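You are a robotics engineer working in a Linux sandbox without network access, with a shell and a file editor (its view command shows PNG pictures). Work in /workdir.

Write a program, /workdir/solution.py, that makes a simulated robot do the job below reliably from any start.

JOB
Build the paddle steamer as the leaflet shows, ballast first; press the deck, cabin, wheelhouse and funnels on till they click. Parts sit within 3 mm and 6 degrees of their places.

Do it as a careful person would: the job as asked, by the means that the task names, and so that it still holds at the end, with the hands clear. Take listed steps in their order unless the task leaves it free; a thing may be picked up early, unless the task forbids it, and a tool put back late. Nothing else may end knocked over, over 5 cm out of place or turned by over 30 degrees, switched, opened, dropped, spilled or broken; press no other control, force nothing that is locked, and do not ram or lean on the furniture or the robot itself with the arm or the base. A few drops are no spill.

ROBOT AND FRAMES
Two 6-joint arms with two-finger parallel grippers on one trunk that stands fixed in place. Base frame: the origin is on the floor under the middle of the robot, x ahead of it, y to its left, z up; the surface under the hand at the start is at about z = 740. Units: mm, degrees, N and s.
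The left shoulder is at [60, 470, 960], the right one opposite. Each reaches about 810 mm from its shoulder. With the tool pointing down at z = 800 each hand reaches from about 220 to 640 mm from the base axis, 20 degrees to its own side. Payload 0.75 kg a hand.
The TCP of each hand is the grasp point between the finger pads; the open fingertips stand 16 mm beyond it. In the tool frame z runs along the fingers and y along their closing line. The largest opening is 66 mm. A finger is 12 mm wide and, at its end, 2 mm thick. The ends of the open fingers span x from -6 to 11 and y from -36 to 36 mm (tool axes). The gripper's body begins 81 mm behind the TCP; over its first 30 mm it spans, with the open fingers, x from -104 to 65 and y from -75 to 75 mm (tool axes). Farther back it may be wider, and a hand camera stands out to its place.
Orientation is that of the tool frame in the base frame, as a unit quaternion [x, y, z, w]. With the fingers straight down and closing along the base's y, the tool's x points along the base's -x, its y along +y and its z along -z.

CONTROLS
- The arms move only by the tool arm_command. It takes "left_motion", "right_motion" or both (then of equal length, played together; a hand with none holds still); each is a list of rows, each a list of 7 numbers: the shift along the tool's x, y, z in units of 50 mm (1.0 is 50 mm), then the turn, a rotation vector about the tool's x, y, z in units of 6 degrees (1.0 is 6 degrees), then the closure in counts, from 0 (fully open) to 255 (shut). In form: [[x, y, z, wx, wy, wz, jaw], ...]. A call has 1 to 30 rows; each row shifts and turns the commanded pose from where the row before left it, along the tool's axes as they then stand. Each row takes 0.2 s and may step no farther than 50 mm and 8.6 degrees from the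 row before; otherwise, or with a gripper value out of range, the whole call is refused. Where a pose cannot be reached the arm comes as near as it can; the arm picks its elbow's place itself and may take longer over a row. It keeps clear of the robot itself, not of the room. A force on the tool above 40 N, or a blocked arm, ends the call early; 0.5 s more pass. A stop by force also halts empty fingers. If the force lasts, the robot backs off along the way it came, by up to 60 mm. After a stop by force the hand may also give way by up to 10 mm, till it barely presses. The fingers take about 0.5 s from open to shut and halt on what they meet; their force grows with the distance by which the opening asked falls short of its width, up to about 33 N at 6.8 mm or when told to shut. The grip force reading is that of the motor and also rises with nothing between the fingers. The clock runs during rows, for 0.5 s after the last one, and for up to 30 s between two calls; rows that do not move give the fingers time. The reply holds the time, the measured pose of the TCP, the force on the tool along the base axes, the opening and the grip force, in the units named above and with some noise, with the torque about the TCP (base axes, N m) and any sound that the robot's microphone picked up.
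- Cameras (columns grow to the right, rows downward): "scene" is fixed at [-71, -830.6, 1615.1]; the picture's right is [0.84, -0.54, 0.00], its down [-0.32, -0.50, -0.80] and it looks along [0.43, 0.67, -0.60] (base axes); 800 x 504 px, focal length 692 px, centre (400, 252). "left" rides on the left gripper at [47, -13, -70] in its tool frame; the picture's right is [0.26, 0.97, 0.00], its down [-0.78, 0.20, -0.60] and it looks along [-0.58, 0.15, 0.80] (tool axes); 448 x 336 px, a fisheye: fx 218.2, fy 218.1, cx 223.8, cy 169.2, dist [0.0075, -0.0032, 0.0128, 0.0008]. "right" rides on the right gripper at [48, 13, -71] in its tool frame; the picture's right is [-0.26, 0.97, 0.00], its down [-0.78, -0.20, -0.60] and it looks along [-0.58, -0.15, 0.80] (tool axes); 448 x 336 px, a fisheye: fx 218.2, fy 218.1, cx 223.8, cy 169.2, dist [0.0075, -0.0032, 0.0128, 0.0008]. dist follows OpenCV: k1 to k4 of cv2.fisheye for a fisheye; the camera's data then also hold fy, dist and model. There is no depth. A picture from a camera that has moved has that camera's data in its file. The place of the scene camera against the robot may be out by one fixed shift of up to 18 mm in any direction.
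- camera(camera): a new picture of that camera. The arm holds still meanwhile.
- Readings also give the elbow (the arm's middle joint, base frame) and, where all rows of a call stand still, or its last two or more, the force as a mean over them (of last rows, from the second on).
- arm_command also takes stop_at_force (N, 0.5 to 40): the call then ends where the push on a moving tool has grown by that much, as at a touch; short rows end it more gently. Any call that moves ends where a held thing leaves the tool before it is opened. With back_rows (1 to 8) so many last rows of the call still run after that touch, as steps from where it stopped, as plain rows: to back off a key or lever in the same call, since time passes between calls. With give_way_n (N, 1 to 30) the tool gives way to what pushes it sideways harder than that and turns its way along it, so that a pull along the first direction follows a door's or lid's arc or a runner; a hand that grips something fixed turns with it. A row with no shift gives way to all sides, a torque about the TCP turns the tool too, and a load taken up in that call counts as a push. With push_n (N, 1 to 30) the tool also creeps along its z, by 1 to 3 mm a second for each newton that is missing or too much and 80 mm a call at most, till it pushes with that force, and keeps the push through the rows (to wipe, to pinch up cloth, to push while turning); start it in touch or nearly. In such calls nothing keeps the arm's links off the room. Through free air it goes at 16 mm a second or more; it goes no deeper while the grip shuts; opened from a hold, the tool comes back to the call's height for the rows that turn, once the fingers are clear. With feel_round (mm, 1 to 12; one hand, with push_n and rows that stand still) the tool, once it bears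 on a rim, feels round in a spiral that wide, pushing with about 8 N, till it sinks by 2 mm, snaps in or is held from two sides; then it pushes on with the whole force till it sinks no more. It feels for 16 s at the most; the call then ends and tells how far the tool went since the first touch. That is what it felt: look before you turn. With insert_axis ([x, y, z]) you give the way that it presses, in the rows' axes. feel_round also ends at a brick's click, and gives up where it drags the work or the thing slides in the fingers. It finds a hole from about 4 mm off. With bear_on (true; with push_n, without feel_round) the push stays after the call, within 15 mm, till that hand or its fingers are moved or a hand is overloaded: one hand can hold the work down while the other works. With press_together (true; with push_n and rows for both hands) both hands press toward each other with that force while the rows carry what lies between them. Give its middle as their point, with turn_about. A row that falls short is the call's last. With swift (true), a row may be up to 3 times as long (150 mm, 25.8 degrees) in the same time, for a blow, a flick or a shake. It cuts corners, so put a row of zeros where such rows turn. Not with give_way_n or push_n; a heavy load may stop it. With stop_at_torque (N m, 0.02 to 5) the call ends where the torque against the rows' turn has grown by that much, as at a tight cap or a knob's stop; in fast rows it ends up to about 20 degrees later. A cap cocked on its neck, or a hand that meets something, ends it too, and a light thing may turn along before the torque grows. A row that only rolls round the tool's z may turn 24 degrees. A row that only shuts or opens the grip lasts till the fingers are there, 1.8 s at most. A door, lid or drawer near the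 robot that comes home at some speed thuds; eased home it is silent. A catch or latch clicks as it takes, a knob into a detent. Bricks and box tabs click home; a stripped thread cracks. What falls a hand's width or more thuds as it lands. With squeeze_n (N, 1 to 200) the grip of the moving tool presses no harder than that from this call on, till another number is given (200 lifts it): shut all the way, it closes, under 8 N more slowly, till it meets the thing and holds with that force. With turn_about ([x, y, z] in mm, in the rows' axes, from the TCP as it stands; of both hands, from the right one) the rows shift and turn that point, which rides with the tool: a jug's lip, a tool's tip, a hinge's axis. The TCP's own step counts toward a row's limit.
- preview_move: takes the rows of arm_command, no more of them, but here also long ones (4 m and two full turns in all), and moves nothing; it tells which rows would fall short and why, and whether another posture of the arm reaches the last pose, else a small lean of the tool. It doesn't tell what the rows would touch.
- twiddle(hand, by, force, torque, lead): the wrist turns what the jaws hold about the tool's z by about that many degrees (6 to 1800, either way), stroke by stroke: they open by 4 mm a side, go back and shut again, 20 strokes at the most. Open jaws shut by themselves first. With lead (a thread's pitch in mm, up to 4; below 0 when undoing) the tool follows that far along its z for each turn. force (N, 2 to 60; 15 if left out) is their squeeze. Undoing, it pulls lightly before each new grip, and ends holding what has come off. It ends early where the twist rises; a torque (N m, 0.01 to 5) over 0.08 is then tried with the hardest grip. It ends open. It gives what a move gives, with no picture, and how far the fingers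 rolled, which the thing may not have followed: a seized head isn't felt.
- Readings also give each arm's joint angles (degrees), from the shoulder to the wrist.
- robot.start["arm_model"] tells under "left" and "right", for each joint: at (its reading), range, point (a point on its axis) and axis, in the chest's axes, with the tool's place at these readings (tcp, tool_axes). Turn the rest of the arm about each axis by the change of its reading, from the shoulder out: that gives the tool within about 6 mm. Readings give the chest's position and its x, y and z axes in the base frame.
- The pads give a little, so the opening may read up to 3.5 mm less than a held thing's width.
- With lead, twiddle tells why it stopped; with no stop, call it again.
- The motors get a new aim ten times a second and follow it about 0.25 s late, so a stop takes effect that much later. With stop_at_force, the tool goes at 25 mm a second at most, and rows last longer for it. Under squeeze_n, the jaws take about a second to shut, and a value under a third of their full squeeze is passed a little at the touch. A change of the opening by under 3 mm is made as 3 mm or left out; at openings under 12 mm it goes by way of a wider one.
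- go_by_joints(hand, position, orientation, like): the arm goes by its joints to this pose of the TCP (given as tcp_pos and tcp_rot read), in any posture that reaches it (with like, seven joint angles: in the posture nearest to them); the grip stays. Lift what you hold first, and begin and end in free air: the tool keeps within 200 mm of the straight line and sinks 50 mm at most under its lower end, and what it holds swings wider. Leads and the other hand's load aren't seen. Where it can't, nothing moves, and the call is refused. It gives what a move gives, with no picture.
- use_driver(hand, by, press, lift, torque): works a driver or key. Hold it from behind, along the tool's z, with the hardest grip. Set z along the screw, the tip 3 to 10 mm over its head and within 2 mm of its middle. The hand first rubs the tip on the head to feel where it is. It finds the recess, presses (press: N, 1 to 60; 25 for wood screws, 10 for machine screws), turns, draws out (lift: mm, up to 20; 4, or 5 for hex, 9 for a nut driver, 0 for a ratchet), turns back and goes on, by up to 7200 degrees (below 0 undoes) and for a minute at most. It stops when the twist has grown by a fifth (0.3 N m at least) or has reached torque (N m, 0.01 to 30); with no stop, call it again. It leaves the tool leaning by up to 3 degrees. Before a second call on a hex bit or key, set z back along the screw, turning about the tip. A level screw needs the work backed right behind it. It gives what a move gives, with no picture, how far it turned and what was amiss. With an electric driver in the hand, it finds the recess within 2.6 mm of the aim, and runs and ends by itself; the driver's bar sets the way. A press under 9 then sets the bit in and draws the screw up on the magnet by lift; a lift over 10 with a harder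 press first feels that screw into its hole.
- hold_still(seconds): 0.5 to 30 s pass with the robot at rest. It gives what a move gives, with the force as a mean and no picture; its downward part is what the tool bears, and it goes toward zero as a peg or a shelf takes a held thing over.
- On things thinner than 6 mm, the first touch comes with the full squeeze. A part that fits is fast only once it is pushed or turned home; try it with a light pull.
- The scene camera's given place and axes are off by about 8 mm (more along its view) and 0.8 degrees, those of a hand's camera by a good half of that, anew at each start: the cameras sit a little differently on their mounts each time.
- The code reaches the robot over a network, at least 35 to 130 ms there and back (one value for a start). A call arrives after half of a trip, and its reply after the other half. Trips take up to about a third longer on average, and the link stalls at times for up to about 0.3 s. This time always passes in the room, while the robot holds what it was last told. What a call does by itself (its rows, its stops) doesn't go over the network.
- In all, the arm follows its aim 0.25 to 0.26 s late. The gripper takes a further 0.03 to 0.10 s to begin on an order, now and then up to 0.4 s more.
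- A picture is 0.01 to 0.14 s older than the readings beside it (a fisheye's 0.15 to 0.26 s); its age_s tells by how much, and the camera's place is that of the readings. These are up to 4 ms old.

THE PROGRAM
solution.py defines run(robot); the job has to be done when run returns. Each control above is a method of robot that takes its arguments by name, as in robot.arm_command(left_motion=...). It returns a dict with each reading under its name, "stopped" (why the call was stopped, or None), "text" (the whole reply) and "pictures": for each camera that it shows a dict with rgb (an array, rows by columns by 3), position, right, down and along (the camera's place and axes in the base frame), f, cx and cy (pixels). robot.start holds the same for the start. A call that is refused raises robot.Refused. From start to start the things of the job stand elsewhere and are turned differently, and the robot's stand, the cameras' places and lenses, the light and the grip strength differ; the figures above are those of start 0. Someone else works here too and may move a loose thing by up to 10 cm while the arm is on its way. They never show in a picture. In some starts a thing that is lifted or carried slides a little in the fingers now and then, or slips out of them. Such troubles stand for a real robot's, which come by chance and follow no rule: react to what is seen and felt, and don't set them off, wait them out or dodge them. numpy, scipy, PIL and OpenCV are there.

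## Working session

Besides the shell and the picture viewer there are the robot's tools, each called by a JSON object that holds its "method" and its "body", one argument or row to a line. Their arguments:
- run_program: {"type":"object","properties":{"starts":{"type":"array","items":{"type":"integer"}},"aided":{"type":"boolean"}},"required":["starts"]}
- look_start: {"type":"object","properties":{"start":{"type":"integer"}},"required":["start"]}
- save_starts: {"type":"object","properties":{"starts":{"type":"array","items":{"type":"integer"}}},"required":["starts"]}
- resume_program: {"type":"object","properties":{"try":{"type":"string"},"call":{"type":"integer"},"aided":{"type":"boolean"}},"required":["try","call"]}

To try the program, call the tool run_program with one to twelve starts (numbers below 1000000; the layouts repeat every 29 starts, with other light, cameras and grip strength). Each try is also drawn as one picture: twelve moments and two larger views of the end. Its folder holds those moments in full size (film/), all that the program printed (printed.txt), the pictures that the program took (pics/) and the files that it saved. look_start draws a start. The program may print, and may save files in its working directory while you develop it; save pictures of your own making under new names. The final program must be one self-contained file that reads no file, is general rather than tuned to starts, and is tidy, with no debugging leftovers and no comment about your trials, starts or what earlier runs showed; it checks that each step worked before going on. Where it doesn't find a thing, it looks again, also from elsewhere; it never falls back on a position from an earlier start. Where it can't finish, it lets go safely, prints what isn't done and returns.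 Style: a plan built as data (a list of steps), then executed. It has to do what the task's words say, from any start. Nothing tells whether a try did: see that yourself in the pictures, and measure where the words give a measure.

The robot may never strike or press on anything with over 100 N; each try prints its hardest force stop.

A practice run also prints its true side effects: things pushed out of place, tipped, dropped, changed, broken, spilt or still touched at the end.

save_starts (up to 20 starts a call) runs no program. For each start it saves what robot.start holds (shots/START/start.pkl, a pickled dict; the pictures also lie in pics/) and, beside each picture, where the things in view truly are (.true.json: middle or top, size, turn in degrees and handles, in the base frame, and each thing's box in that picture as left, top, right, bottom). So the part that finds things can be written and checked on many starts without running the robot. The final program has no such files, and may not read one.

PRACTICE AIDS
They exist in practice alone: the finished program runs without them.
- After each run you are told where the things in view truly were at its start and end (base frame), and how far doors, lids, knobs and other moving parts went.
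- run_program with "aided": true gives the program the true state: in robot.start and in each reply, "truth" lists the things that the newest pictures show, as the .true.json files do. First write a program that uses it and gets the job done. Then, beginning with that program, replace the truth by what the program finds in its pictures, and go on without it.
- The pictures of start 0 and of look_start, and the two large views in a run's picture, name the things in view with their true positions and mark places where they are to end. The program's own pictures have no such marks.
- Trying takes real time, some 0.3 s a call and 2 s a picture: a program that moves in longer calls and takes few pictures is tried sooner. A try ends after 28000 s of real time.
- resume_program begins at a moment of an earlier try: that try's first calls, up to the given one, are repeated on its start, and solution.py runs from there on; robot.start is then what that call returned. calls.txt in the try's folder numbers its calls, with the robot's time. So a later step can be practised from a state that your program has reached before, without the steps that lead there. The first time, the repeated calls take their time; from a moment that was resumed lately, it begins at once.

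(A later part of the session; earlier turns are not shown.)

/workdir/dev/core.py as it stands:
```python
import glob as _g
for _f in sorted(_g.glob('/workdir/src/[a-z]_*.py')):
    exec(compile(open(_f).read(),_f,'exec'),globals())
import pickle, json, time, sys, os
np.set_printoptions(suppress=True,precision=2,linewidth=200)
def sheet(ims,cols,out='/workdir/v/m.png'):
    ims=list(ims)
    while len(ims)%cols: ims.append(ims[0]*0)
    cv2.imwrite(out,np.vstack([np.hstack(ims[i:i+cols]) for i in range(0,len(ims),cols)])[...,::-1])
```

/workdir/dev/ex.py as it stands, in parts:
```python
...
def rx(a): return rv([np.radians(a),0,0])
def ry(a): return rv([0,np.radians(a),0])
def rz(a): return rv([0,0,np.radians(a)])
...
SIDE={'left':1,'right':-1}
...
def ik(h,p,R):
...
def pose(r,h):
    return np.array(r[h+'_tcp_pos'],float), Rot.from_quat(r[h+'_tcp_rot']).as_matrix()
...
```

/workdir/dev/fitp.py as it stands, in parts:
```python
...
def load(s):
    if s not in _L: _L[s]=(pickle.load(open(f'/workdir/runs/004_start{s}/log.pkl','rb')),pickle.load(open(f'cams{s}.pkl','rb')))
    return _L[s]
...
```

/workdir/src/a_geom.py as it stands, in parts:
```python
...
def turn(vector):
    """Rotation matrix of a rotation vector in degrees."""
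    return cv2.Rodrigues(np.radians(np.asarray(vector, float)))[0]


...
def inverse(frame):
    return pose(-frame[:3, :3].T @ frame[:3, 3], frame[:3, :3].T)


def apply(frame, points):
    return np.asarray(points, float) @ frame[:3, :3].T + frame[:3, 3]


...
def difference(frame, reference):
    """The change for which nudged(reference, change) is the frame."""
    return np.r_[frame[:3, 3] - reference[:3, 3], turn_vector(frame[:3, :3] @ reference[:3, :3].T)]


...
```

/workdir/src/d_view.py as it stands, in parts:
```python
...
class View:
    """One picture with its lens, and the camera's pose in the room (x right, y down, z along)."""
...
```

View /workdir/start0/pics/000_scene.png

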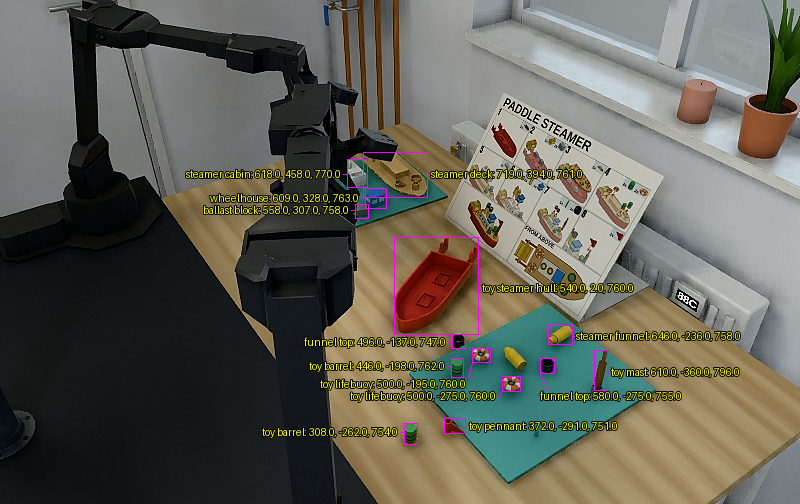

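```bash
cd /workdir; cat dev/boot.py dev/fitp.py; cat solution.py; ls v pics start0/pics; cat shots/0/pics/*scene.true.json | head -60
```

```text
from pmodels import *
SH={n:shape(n) for n in P}
def things(l): return l['truth'] if isinstance(l['truth'],list) else l['truth']['things']
MATS={18:[('matR',540,-280,-90),('matL',612,401,-86)],3:[('matR',540,-280,-90),('matL',649,375,-90)],12:[('matR',540,-380,-90),('matL',620,265,-90)]}
def world(l,s):
    W=[(n,pose((x,y,740),turn(Z*a))) for n,x,y,a in MATS[s]]
    for t in things(l):
        n=NAME.get(t['name'])
        if n is None or n.startswith('mat') or t['tilt']>4: continue
        W.append((n,pose(t['centre'],turn(Z*t['yaw']))@pose(-np.array(P[n][2],float))))
    return W
def draw(view,items,sc=3,blockers=(),img=None,gamma=.8,col=(0,255,255)):
    im=img if img is not None else cv2.resize((255*(view.rgb/255)**gamma).astype('u1'),None,fx=sc,fy=sc,interpolation=cv2.INTER_CUBIC)
    for sh,T in items:
        e=visible_edges(view,sh,T,[b for b in [*items,*blockers] if b[1] is not T],3000)
        for p in (view.project(apply(T,e.points))+.5)*sc-.5: cv2.circle(im,(int(round(p[0])),int(round(p[1]))),0 if sc<4 else 1,col,-1)
    return im
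def darkmask(view):
    v=cv2.GaussianBlur(view.rgb.max(2),(0,0),1); sat=cv2.GaussianBlur(view.rgb.max(2)-view.rgb.min(2),(0,0),1)
    return cv2.dilate(((v<85)&(sat<38)).astype('f4'),np.ones((5,5)))
def fitcam(view,items,sched,mask):
    """move the camera so that all items fit"""
    F0=view.frame.copy()
    for reach,spread in sched:
        D=[]
        for sh,T in items:
            e=visible_edges(view,sh,T,[b for b in items if b[1] is not T],500)
            if len(e.points)<5: continue
            u,n,ln,pull=edge_geometry(view,e,T); k=sample(mask,u)<.1
            off,st=find_steps(view,u,n,reach); D.append((apply(T,e.points)[k],u[k],n[k],np.minimum(ln[k],4),pull[k],off[k],st[k]))
        Pw,u,n,ln,pull,off,st=[np.concatenate(a) for a in zip(*D)]
        J=-np.c_[pull,np.radians(np.cross(Pw-view.eye,pull))]
        for it in range(5):
            m,w=match_steps(off-((view.project(Pw)-u)*n).sum(1)[:,None],st,spread); w=w*ln/spread**2/8
            H=J.T@(J*w[:,None]); pr=np.diag(1/np.array([8,8,8,3,3,3.])**2)
            view.frame=nudged(view.frame,np.linalg.solve(H+pr,J.T@(w*m)-pr@difference(view.frame,F0)))
    return H,(w*8*spread**2).sum()/ln.sum()
def coarse(view,items,mask,R=36):
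    D=[]
    for sh,T in items:
        e=visible_edges(view,sh,T,[b for b in items if b[1] is not T],200)
        if len(e.points)>5: D.append((apply(T,e.points),*edge_geometry(view,e,T)))
    Pw,u,n,ln,_=[np.concatenate(a) for a in zip(*D)]; ln=np.minimum(ln,6)
    g=cv2.GaussianBlur(view.rgb,(0,0),1.2); gx=cv2.Sobel(g,-1,1,0)/8; gy=cv2.Sobel(g,-1,0,1)/8
    maps=[]
    for a in np.arange(8)*np.pi/8:
        d=np.linalg.norm(gx*np.cos(a)+gy*np.sin(a),axis=2); t=np.linalg.norm(-gx*np.sin(a)+gy*np.cos(a),axis=2)
        m=np.clip(d-1.5*t,0,None); m=cv2.GaussianBlur(m/(m+5),(0,0),2); maps.append(np.where(mask>0,.08,m))
    maps=np.array(maps); b=np.round(np.arctan2(n[:,1],n[:,0])/np.pi*8).astype(int)%8
    F0=view.frame.copy(); out=[]
    for dz in (-9,0,9):
     for a in np.arange(-10,10.1,1):
      for c in np.arange(-10,10.1,1):
        view.frame=F0@pose((0,0,dz),turn([a,c,0])); q=view.project(Pw); k=view.shows(q); q=np.round(q[k]).astype(int)
        out.append(((maps[b[k],q[:,1],q[:,0]]*ln[k]).sum()+.08*ln[~k].sum(),view.frame))
    view.frame=F0; out.sort(key=lambda o:-o[0]); return out[0][1]
if __name__=='__main__':
    s=int(sys.argv[1]); L=pickle.load(open(f'/workdir/runs/004_start{s}/log.pkl','rb')); res={}
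    for i,l in enumerate(L):
        if l['cam']=='scene': continue
        v=View(l['pic']); F0=v.frame.copy(); items=[(SH[n],T) for n,T in world(l,s)]; m=darkmask(v)
        v.frame=coarse(v,items,m)
        H,q=fitcam(v,items,[(9,4),(7,3),(5,2),(3,1.2),(3,.8)],m); res[i]=(v.frame,H,q)
        if i%4==0: print(i,l['cam'],l['tag'],difference(v.frame,F0),round(q,2))
    pickle.dump(res,open(f'/workdir/dev/cams{s}.pkl','wb'))
from boot import *
RANGE=dict(hull=(1,16),ballast=(16,21),wheel=(21,26),top=(26,31),buoy=(31,36),barrel=(36,41),mast=(41,48),pennant=(48,53),deck=(53,65),cabin=(65,70),house=(70,75),funnel=(75,80))
_L={}
def load(s):
    if s not in _L: _L[s]=(pickle.load(open(f'/workdir/runs/004_start{s}/log.pkl','rb')),pickle.load(open(f'cams{s}.pkl','rb')))
    return _L[s]
def data(n,starts=(18,12,3)):
    D=[]
    for s in starts:
        L,C=load(s)
        for i in range(*RANGE[n]):
            if C[i][2]<.39: continue
            v=View(L[i]['pic'],C[i][0]); W=world(L[i],s)
            c=[T for m,T in W if m==n and np.linalg.norm(T[:3,3]-v.eye)<220 and v.shows(v.project(apply(T,SH[n].points))).mean()>.3]
            if not c: continue
            T=min(c,key=lambda T:np.linalg.norm(T[:3,3]-v.eye))
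            D.append(dict(v=v,T=T.copy(),T0=T.copy(),mask=darkmask(v)*(n!='top'),tag=f'{s}:{i}',bl=[(SH[m],U) for m,U in W if U is not T and not m.startswith('mat')]))
    return D
def fitparams(n,D,fixed=(),sched=((6,2.5),(5,2),(4,1.5),(3,1),(3,.7),(2,.6),(2,.5)),sig=2.5,pp=(3,3,3,1,1,1.5)):
    par=P[n][1]; keys=[k for k in par if k not in fixed]; p0=np.array([par[k] for k in keys],float); p=p0.copy()
    corners=lambda p:np.vstack([l.rings.reshape(-1,3) for l in lofts(n,**dict(zip(keys,p)))])
    sc=np.array([.02 if k in('kx','ky') else 1 for k in keys])
    for reach,spread in sched:
        par.update(dict(zip(keys,map(float,p)))); sh=shape(n); c0=corners(p)
        dC=np.array([(corners(p+1e-3*np.eye(len(p))[j])-c0)/1e-3 for j in range(len(p))])
        dP=dC[:,sh.ends[:,0]]*(1-sh.fraction)[:,None]+dC[:,sh.ends[:,1]]*sh.fraction[:,None]
        for d in D:
            v,T=d['v'],d['T']; e=visible_edges(v,sh,T,d['bl'],1200); u,nn,ln,pull=edge_geometry(v,e,T); k=sample(d['mask'],u)<.1
            off,st=find_steps(v,u,nn,reach)
            J=np.c_[pull,np.radians(np.cross(apply(T,e.points)-T[:3,3],pull)),np.einsum('pni,ni->np',dP[:,e.index],pull@T[:3,:3])]
            d.update(J=J[k],off=off[k],st=st[k],ln=np.minimum(ln,4)[k],x=np.zeros(6),Ts=T.copy(),idx=e.index[k])
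        dp=np.zeros(len(p))
        for it in range(6):
            A=np.diag(1/(sig*sc)**2); b=-A@(p+dp-p0)
            for d in D:
                m,w=match_steps(d['off']-(d['J']@np.r_[d['x'],dp])[:,None],d['st'],spread); d['q']=(w*d['ln']).sum()/d['ln'].sum(); d['m']=m; d['w']=w
                w=w*d['ln']/spread**2/8; H=d['J'].T@(d['J']*w[:,None]); g=d['J'].T@(w*m)
                pr=np.diag(1/np.array(pp,float)**2); H[:6,:6]+=pr; g[:6]-=pr@difference(nudged(d['Ts'],d['x']),d['T0'])
                K=np.linalg.inv(H[:6,:6]); A+=H[6:,6:]-H[6:,:6]@K@H[:6,6:]; b+=g[6:]-H[6:,:6]@K@g[:6]; d['s']=(K,H[:6,6:],g[:6])
            st=np.linalg.solve(A,b); dp+=st
            for d in D: K,B,g=d['s']; d['x']+=K@(g-B@st)
        p+=dp
        for d in D: d['T']=nudged(d['Ts'],d['x'])
    par.update(dict(zip(keys,map(float,p)))); sd=np.sqrt(np.diag(np.linalg.inv(A)))
    print(n,len(D),'q',round(np.mean([d['q'] for d in D]),3),' '.join(f'{k}={x:.2f}'+(f'(±{s:.1f})' if s>.15 else '') for k,x,s in zip(keys,p,sd)))
    if 'T0' in D[0]: print('   mean shift',np.mean([difference(d['T'],d['T0']) for d in D],0))
    SH[n]=shape(n)
def save(): json.dump({k:v[1] for k,v in P.items()},open('/workdir/dev/params.json','w'))
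def zoom(v,items,centre,half,n=400,blockers=(),gamma=.8,dots=True):
    z=unit(np.array(centre)-v.eye); r=unit(np.cross(z,Z) if abs(z[2])<.95 else np.cross(z,v.frame[:3,1])); d=np.cross(z,r)
    dist=np.linalg.norm(np.array(centre)-v.eye)
    w=View(dict(rgb=np.zeros((n,n,3)),f=n/2/half*dist,cx=n/2,cy=n/2),pose(v.eye,np.c_[r,d,z]))
    g=np.stack(np.meshgrid(np.arange(n),np.arange(n)),-1); uv=v.project(v.eye+w.rays(g)*100).astype('f4')
    im=cv2.remap(v.rgb,uv,None,cv2.INTER_CUBIC); im=(255*(im.clip(0,255)/255)**gamma).astype('u1')
    for sh,T in items:
        e=visible_edges(w,sh,T,[b for b in [*items,*blockers] if b[1] is not T],3000)
        for p in w.project(apply(T,e.points)): cv2.rectangle(im,(int(round(p[0]-.5)),int(round(p[1]-.5))),(int(round(p[0]+.5)),int(round(p[1]+.5))),(255,0,255),-1)
    return im
if __name__=='__main__':
    ims=[]
    for n in sys.argv[1:]:
        D=data(n); fitparams(n,D,fixed=dict(hull=('w2',),mast=('z0',),funnel=('H','d','ri'),house=('H',),cabin=('ph',),ballast=()).get(n,()))
        for d in D[::max(1,len(D)//4)][:4]:
            sh=SH[n]; c=apply(d['T'],sh.middle); ims.append(zoom(d['v'],[(sh,d['T'])],c,sh.radius*.95,420)); cv2.putText(ims[-1],d['tag'],(3,14),0,.5,(255,255,0))
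    save(); sheet(ims,4)
import sys; sys.path.insert(0,'/workdir/dev')
from ex import *
def run(robot):
    e=Ex(robot)
    e.goj('left',[330,420,950],DOWN); e.goj('right',[330,-420,950],DOWN)
    # leaflet
    n=np.array([-.89,0,.454]); up=np.array([.454,0,.89])
    for h,y,v,d in (('right',-110,55,125),('right',-150,140,130),('right',-150,220,130),('right',-50,140,130),('left',110,55,125),('left',50,220,130),('left',150,180,140)):
        c=np.array([716,y,740])+up*v; best=None
        for R in Rot.random(20000,random_state=1).as_matrix():
            p=c-R@[20,0,d-75]; cam=p+R@[48,0,-72]; s=(cam-c)@n/np.linalg.norm(cam-c)
            if s<.8: continue
            g=p+np.array([[x,yy,z] for x in(-104,65) for yy in(-75,75) for z in(-81,-111)]+[[0,36,16],[0,-36,16]])@R.T
            if g[:,2].min()<830-(40 if v<60 else 0) or ((g-c)@n).min()<22: continue
            q=ik(h,p,R)
            if ok(q,8) and q[4]>12 and abs(q[3])<80 and (best is None or s>best[0]): best=(s,p,R)
        if best: e.goj(h,best[1]-[50,0,-20],best[2],lift=30); e.go(h,best[1],best[2]); e.pic(h,'leaf'); e.go(h,best[1]-[50,0,-20],best[2])
        if y==-50: e.goj('right',[330,-420,950],DOWN,lift=30)
    e.goj('left',[330,420,950],DOWN,lift=30)
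    # fingers seen by own camera, against the table
    for h in SIDE:
        e.goj(h,[330,200*SIDE[h],830],DOWN)
        for jaw in (0,64,128,170,200,230,255,0):
            e.jaw[h]=jaw; e.rows(h,[[0]*6+[jaw]]*4); e.pic(h,'jaw')
        e.goj(h,[330,420*SIDE[h],950],DOWN)
    # left gripper seen by right camera
    e.goj('left',[380,100,900],DOWN)
    e.goj('right',[380,-70,915],rz(90)@DOWN@ry(-55))
    for yaw in (90,45,0,-45,-90):
        e.goj('left',[380,100,900],rz(yaw)@DOWN); e.pic('right','grip')
    e.goj('right',[330,-420,950],DOWN); e.goj('left',[330,420,950],DOWN)
    # small steps
    h='left'; p0=np.array([540,400,860.]); R=DOWN
    e.goj(h,p0,R)
    for ax in range(3):
        p=p0.copy()
        for k,d in enumerate([1]*10+[-1]*20+[1]*10):
            p=p+np.eye(3)[ax]*d; e.go(h,p,R)
            if k%2: e.pic(h,f'step{ax}')
            else: e.log.append(dict(tag=f'step{ax}',read={k:v for k,v in e.r.items() if k not in('pictures','truth')},cmd=dict(e.cmd)))
    e.save()
pics:

start0/pics:
000_left.json
000_left.png
000_right.json
000_right.png
000_scene.json
000_scene.png

v:
leaf0.png
m.png
scenes0.png
scenes12.png
scenes18.png
scenes24.png
scenes6.png
{"time_s": 0.0, "things": [{"name": "toy steamer hull", "centre": [540.0, 2.0, 760.0], "size": [262.0, 92.0, 41.0], "yaw": -152.0, "tilt": 0, "foot_top_z": [740.0, 781.0], "box": [394, 237, 478, 334]}, {"name": "ballast block", "centre": [508.0, 385.0, 758.0], "size": [30.0, 20.0, 21.0], "yaw": -94.0, "tilt": 0, "foot_top_z": [748.0, 769.0]}, {"name": "ballast block", "centre": [558.0, 307.0, 758.0], "size": [30.0, 20.0, 21.0], "yaw": -20.0, "tilt": 0, "foot_top_z": [748.0, 769.0], "box": [355, 204, 368, 218]}, {"name": "paddle wheel", "centre": [519.0, 481.0, 774.0], "size": [52.0, 78.0, 52.0], "yaw":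 -94.0, "tilt": 3, "foot_top_z": [747.0, 801.0]}, {"name": "funnel top", "centre": [496.0, -137.0, 747.0], "size": [22.0, 22.0, 15.0], "yaw": -128.0, "tilt": 0, "foot_top_z": [740.0, 755.0], "box": [452, 334, 465, 348]}, {"name": "toy lifebuoy", "centre": [500.0, -195.0, 760.0], "size": [30.0, 30.0, 10.0], "yaw": -90.0, "tilt": 0, "foot_top_z": [755.0, 765.0], "box": [472, 348, 490, 362]}, {"name": "toy barrel", "centre": [308.0, -262.0, 754.0], "size": [20.0, 20.0, 28.0], "yaw": 124.0, "tilt": 0, "foot_top_z": [740.0, 768.0], "box": [404, 423, 417, 444]}, {"name": "funnel top", "centre": [580.0, -275.0, 755.0], "size": [22.0, 22.0, 15.0], "yaw": -90.0, "tilt": 0, "foot_top_z": [748.0, 763.0], "box": [540, 358, 554, 373]}, {"name": "toy lifebuoy", "centre": [500.0, -275.0, 760.0], "size": [30.0, 30.0, 10.0], "yaw": -90.0, "tilt": 0, "foot_top_z": [755.0, 765.0], "box": [502, 376, 520, 391]}, {"name": "toy barrel", "centre": [446.0, -198.0, 762.0], "size": [20.0, 20.0, 28.0], "yaw": -27.0, "tilt": 0, "foot_top_z": [748.0, 776.0], "box": [451, 358, 463, 377]}, {"name": "toy mast", "centre": [610.0, -360.0, 796.0], "size": [12.0, 12.0, 96.0], "yaw": -90.0, "tilt": 0, "foot_top_z": [748.0, 844.0], "box": [594, 350, 607, 390]}, {"name": "toy pennant", "centre": [372.0, -291.0, 751.0], "size": [36.0, 12.0, 22.0], "yaw": 117.0, "tilt": 0, "foot_top_z": [740.0, 762.0], "box": [444, 418, 465, 433]}, {"name": "steamer deck", "centre": [719.0, 394.0, 761.0], "size": [214.0, 92.0, 26.0], "yaw": -94.0, "tilt": 0, "foot_top_z": [748.0, 774.0], "box": [363, 152, 427, 197]}, {"name": "steamer cabin", "centre": [618.0, 458.0, 770.0], "size": [88.0, 46.0, 44.0], "yaw": -94.0, "tilt": 0, "foot_top_z": [748.0, 792.0], "box": [347, 159, 367, 187]}, {"name": "wheelhouse", "centre": [609.0, 328.0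, 763.0], "size": [31.0, 39.0, 30.0], "yaw": -94.0, "tilt": 0, "foot_top_z": [748.0, 778.0], "box": [365, 188, 386, 208]}, {"name": "steamer funnel", "centre": [646.0, -236.0, 758.0], "size": [20.0, 20.0, 46.0], "yaw": -175.0, "tilt": 90, "foot_top_z": [748.0, 768.0], "box": [548, 325, 572, 344]}]}
```

```bash
cd /workdir/dev; export OMP_NUM_THREADS=1 OPENBLAS_NUM_THREADS=1; python3 -c "
from core import *
L=pickle.load(open('/workdir/runs/004_start18/log.pkl','rb'))
sheet([L[i]['pic']['rgb'] for i in (3,10,17,22,27,32,37,44,50,55,66,76)],4)
"
```

```text
(no output)
```

View /workdir/v/m.png

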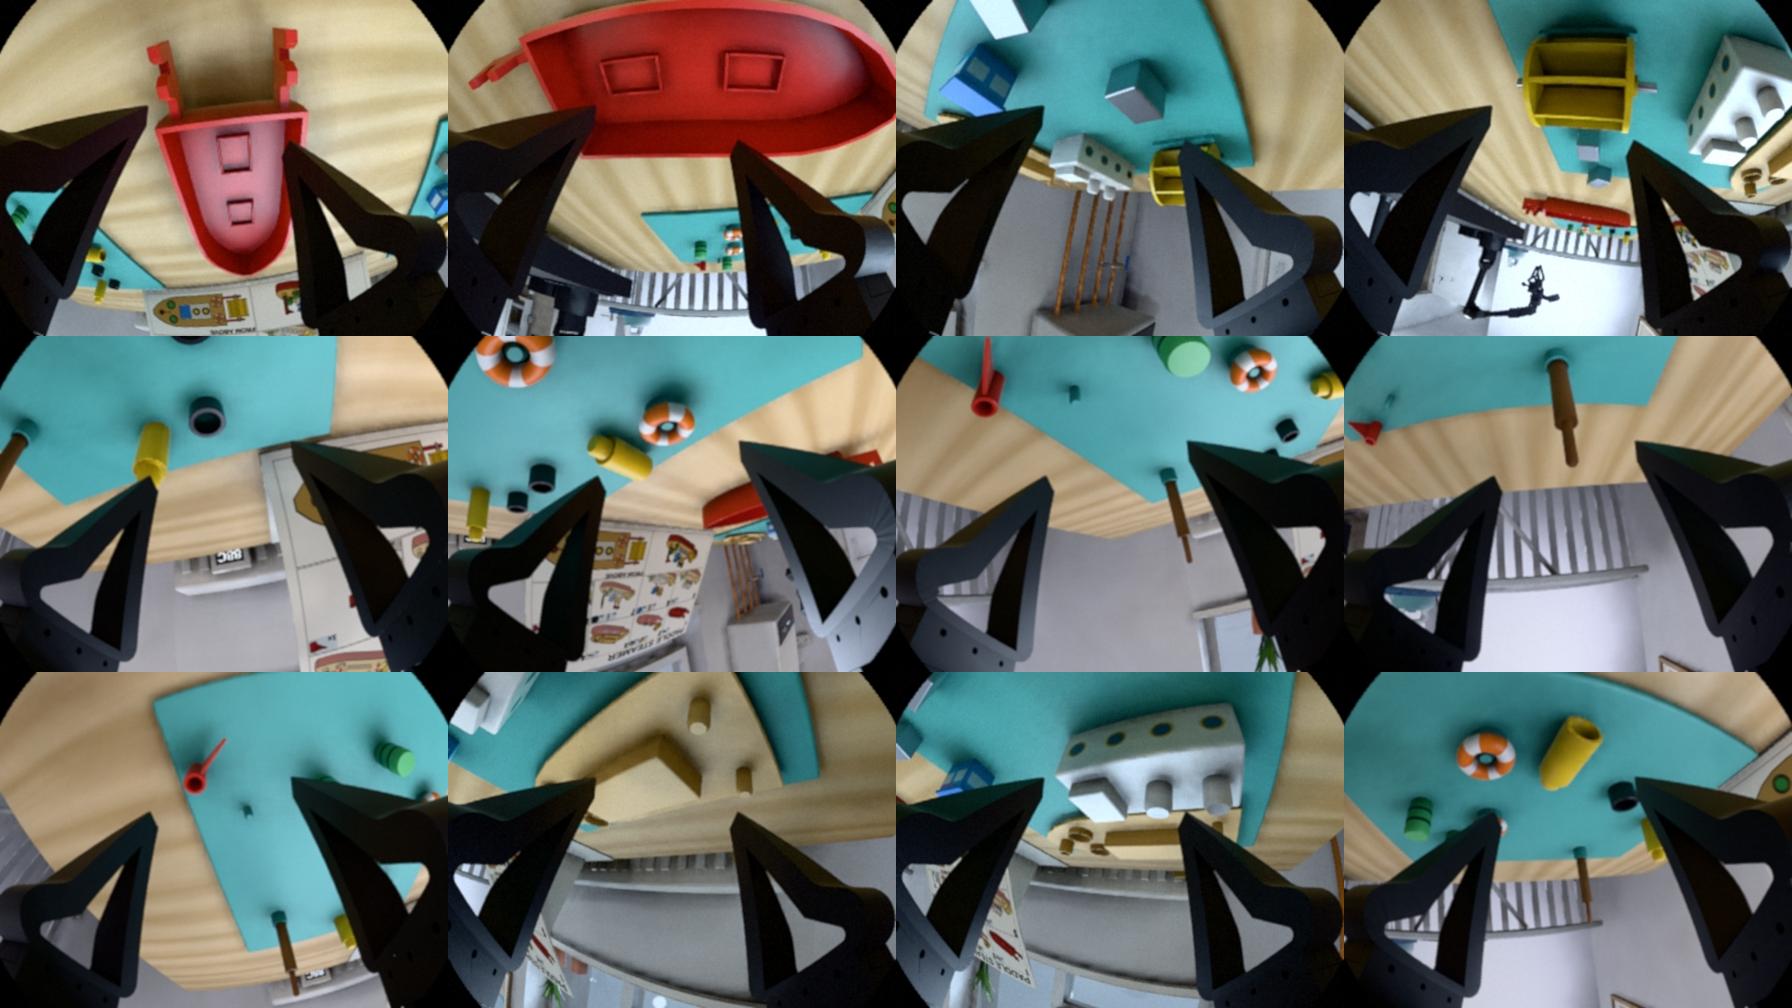

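View /workdir/v/leaf0.png

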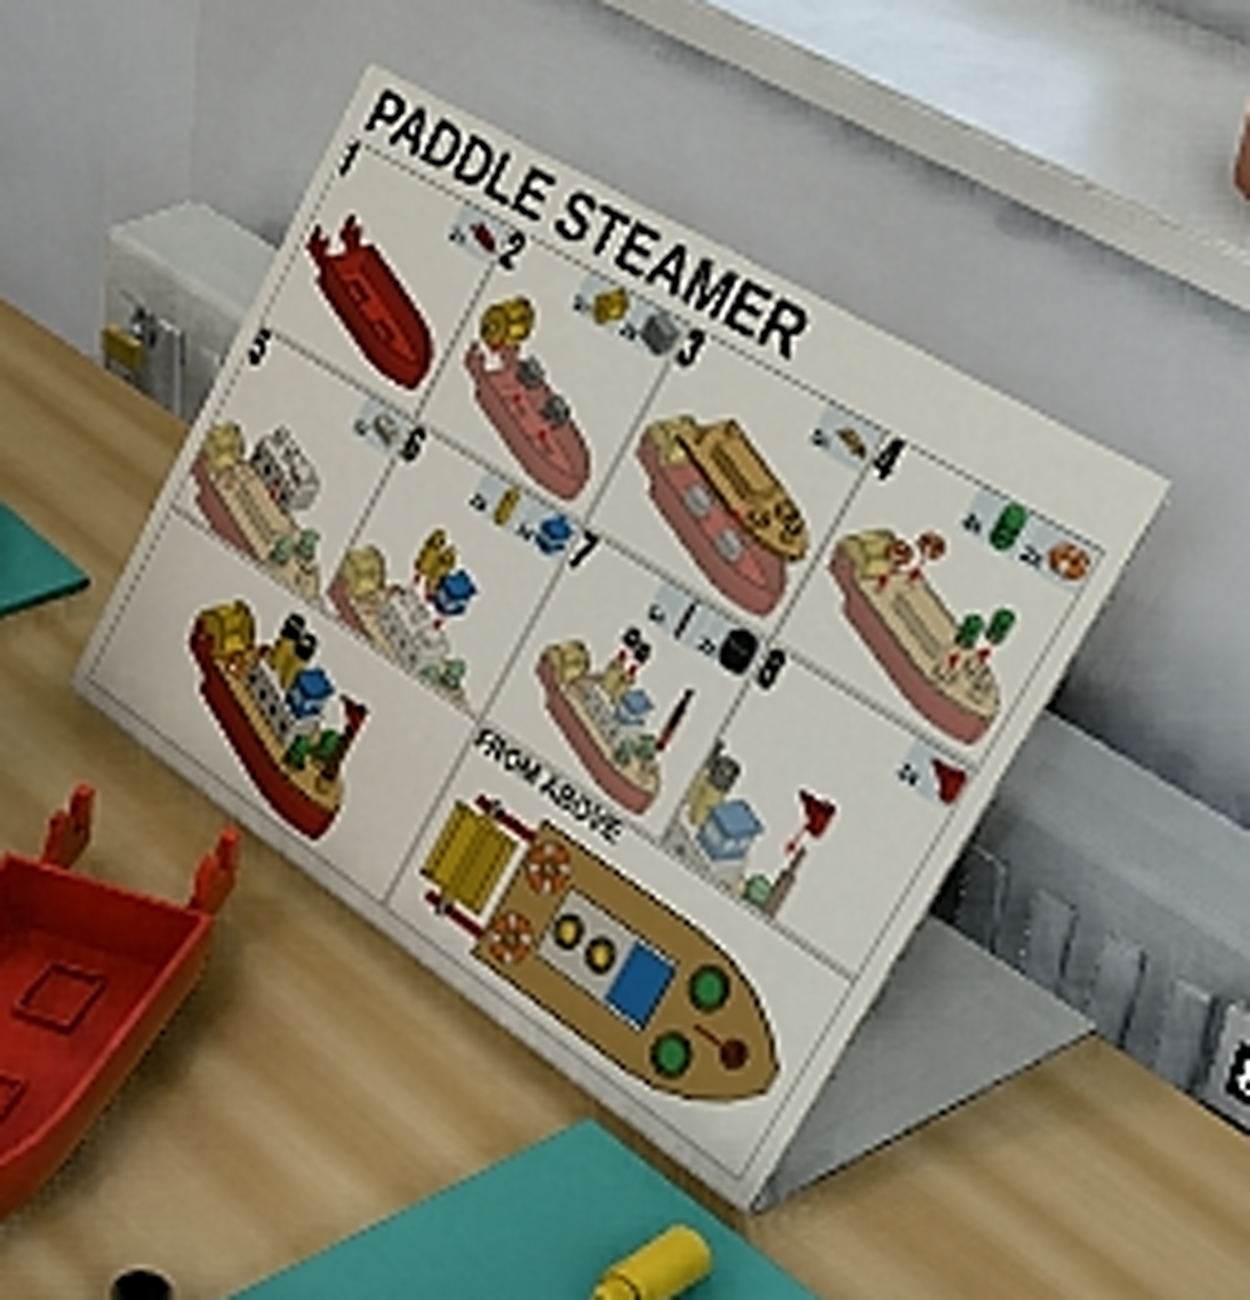

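```bash
cd /workdir/dev; export OMP_NUM_THREADS=1 OPENBLAS_NUM_THREADS=1; cat > kin0.py <<'EOF'
from core import *
import ex
from scipy.optimize import least_squares
def chain(h,q):
    s=ex.SIDE[h]; ax=[];pt=[]
    p=np.array([60,470*s,960.]); ax.append(-s*Z); pt.append(p)
    R=ex.rz(-s*q[0]); ax.append(R@Y); pt.append(p)
    R=R@ex.ry(q[1]); p=p+R@[60,0,300]; ax.append(R@Y); pt.append(p)
    R=R@ex.ry(q[2]-90); p=p+R@[300,0,0]; ax.append(-s*R@X); pt.append(p)
    R=R@ex.rx(-s*q[3]); ax.append(R@Y); pt.append(p)
    R=R@ex.ry(q[4]); ax.append(-s*R@X); pt.append(p)
    R=R@ex.rx(-s*q[5])
    return pose(p+R@[ex.L3,0,0],R@ex.ry(90)),np.array(ax),np.array(pt)
def grav(h,q):
    T,ax,pt=chain(h,q)
    ms=[(.79,pt[1]+(pt[2]-pt[1])*.7,2),(.32,pt[2]+(pt[3]-pt[2])*.35,3),(.41,pt[2]+(pt[3]-pt[2])*.85,4),(.115,pt[3]+T[:3,2]*45,5),(.55,apply(T,[15,0,-95]),6)]
    return np.array([sum(m*9.81*np.cross(c-pt[j],-Z)@ax[j]/1000 for m,c,k in ms if k>j) for j in range(6)])
def get(s):
    L=pickle.load(open(f'/workdir/runs/004_start{s}/log.pkl','rb')); C=pickle.load(open(f'cams{s}.pkl','rb')); D=[]
    for i,(F,H,q) in C.items():
        l=L[i]; h=l['cam']; p,R=ex.pose(l['read'],h); T=pose(p,R)
        D.append(dict(i=i,h=h,F=F,H=H,qual=q,T=T,q=np.delete(l['read'][h+'_joint angles'],2),M=inverse(T)@View(l['pic']).frame,cq=ex.ik(h,*l['cmd'][h]),tag=l['tag']))
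    return D
if __name__=='__main__':
  for s in (18,12,3):
    D0=get(s)
    for h in ex.SIDE:
        D=[d for d in D0 if d['h']==h and d['qual']>.41]
        M0=D[0]['M']
        for d in D: d['g']=grav(h,d['q']); S=np.linalg.inv(d['H'])+np.diag([.5,.5,.3,.1,.1,.15])**2; d['W']=np.linalg.cholesky(np.linalg.inv(S)).T
        def pred(x,d): return chain(h,d['q']+x[:6]+x[12:18]*d['g'])[0]@M0@pose(x[6:9],turn(x[9:12]))
        def res(x): return np.concatenate([d['W']@difference(d['F'],pred(x,d)) for d in D]+[x[:6]/3,x[6:9]/4,x[9:12]/.5,x[12:]/[.1,.3,.5,2,2,.1]])
        o=least_squares(res,np.zeros(18),loss='soft_l1'); x=o.x
        E=np.array([difference(d['F'],pred(x,d)) for d in D]); E0=np.array([difference(d['F'],pred(x*0,d)) for d in D])
        print(s,h,len(D),'off',x[:6],'mount',x[6:12],'comp',x[12:]); print('   raw',np.median(abs(E0),0),'res',np.median(abs(E),0),np.percentile(abs(E),90,0))
EOF
python3 kin0.py
```

```text
18 left 32 off [ 1.26 -0.86  1.15 -3.3  -0.15  2.61] mount [ 3.3   0.73  2.32 -0.39  0.2   0.03] comp [ 0.    0.06 -0.33  1.29  0.11 -0.  ]
   raw [2.33 4.82 2.91 2.   1.32 0.93] res [0.77 1.21 1.32 0.31 0.27 0.47] [2.21 2.85 4.31 0.56 0.84 1.37]
18 right 31 off [-0.44 -0.28  0.01  1.33 -0.16 -1.3 ] mount [ 1.21  1.11 -0.13 -0.48 -0.03 -0.09] comp [-0.   -0.02  0.13  1.06 -0.15  0.  ]
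   raw [1.02 1.77 3.41 0.75 0.76 0.36] res [0.99 0.7  0.73 0.16 0.24 0.38] [2.67 1.55 1.8  0.41 0.7  0.79]
12 left 22 off [-1.1   0.64 -0.01  2.45  3.3   0.74] mount [ 1.08  5.37 -8.44  0.76  0.19  0.09] comp [ 0.    0.08 -0.74 -0.33 -0.62  0.  ]
   raw [3.05 7.05 6.98 1.86 2.54 2.64] res [1.22 0.81 1.13 0.36 0.5  0.22] [3.17 2.64 2.4  1.33 0.83 0.92]
12 right 44 off [ 0.56 -1.3   1.23 -0.93 -2.67 -1.24] mount [-1.03 -1.68  0.7  -0.69 -0.29 -0.23] comp [ 0.    0.05  0.18  0.25 -0.18  0.  ]
   raw [4.19 3.23 1.87 0.53 1.92 2.27] res [1.97 1.57 1.76 0.21 0.35 0.16] [5.63 3.21 3.83 0.55 1.48 0.68]
3 left 33 off [ 0.2   0.06 -0.13 -0.69  1.11 -3.32] mount [-4.2   0.51 -2.98  0.52 -0.4  -0.11] comp [-0.   -0.02 -0.13  2.11  0.23  0.  ]
   raw [1.7  1.59 5.5  1.55 0.85 3.85] res [1.27 1.   1.47 0.3  0.34 0.43] [2.99 2.9  3.37 0.83 0.65 1.04]
3 right 27 off [-1.43 -0.93 -0.25  4.54 -0.92 -0.65] mount [-6.06  1.21  1.09 -0.34 -0.2  -0.1 ] comp [-0.   -0.02  0.46  1.89 -0.22 -0.  ]
   raw [3.96 5.98 4.3  3.53 1.06 3.75] res [1.79 1.69 1.21 0.27 0.28 0.51] [4.94 4.4  2.96 0.69 0.93 1.56]
```

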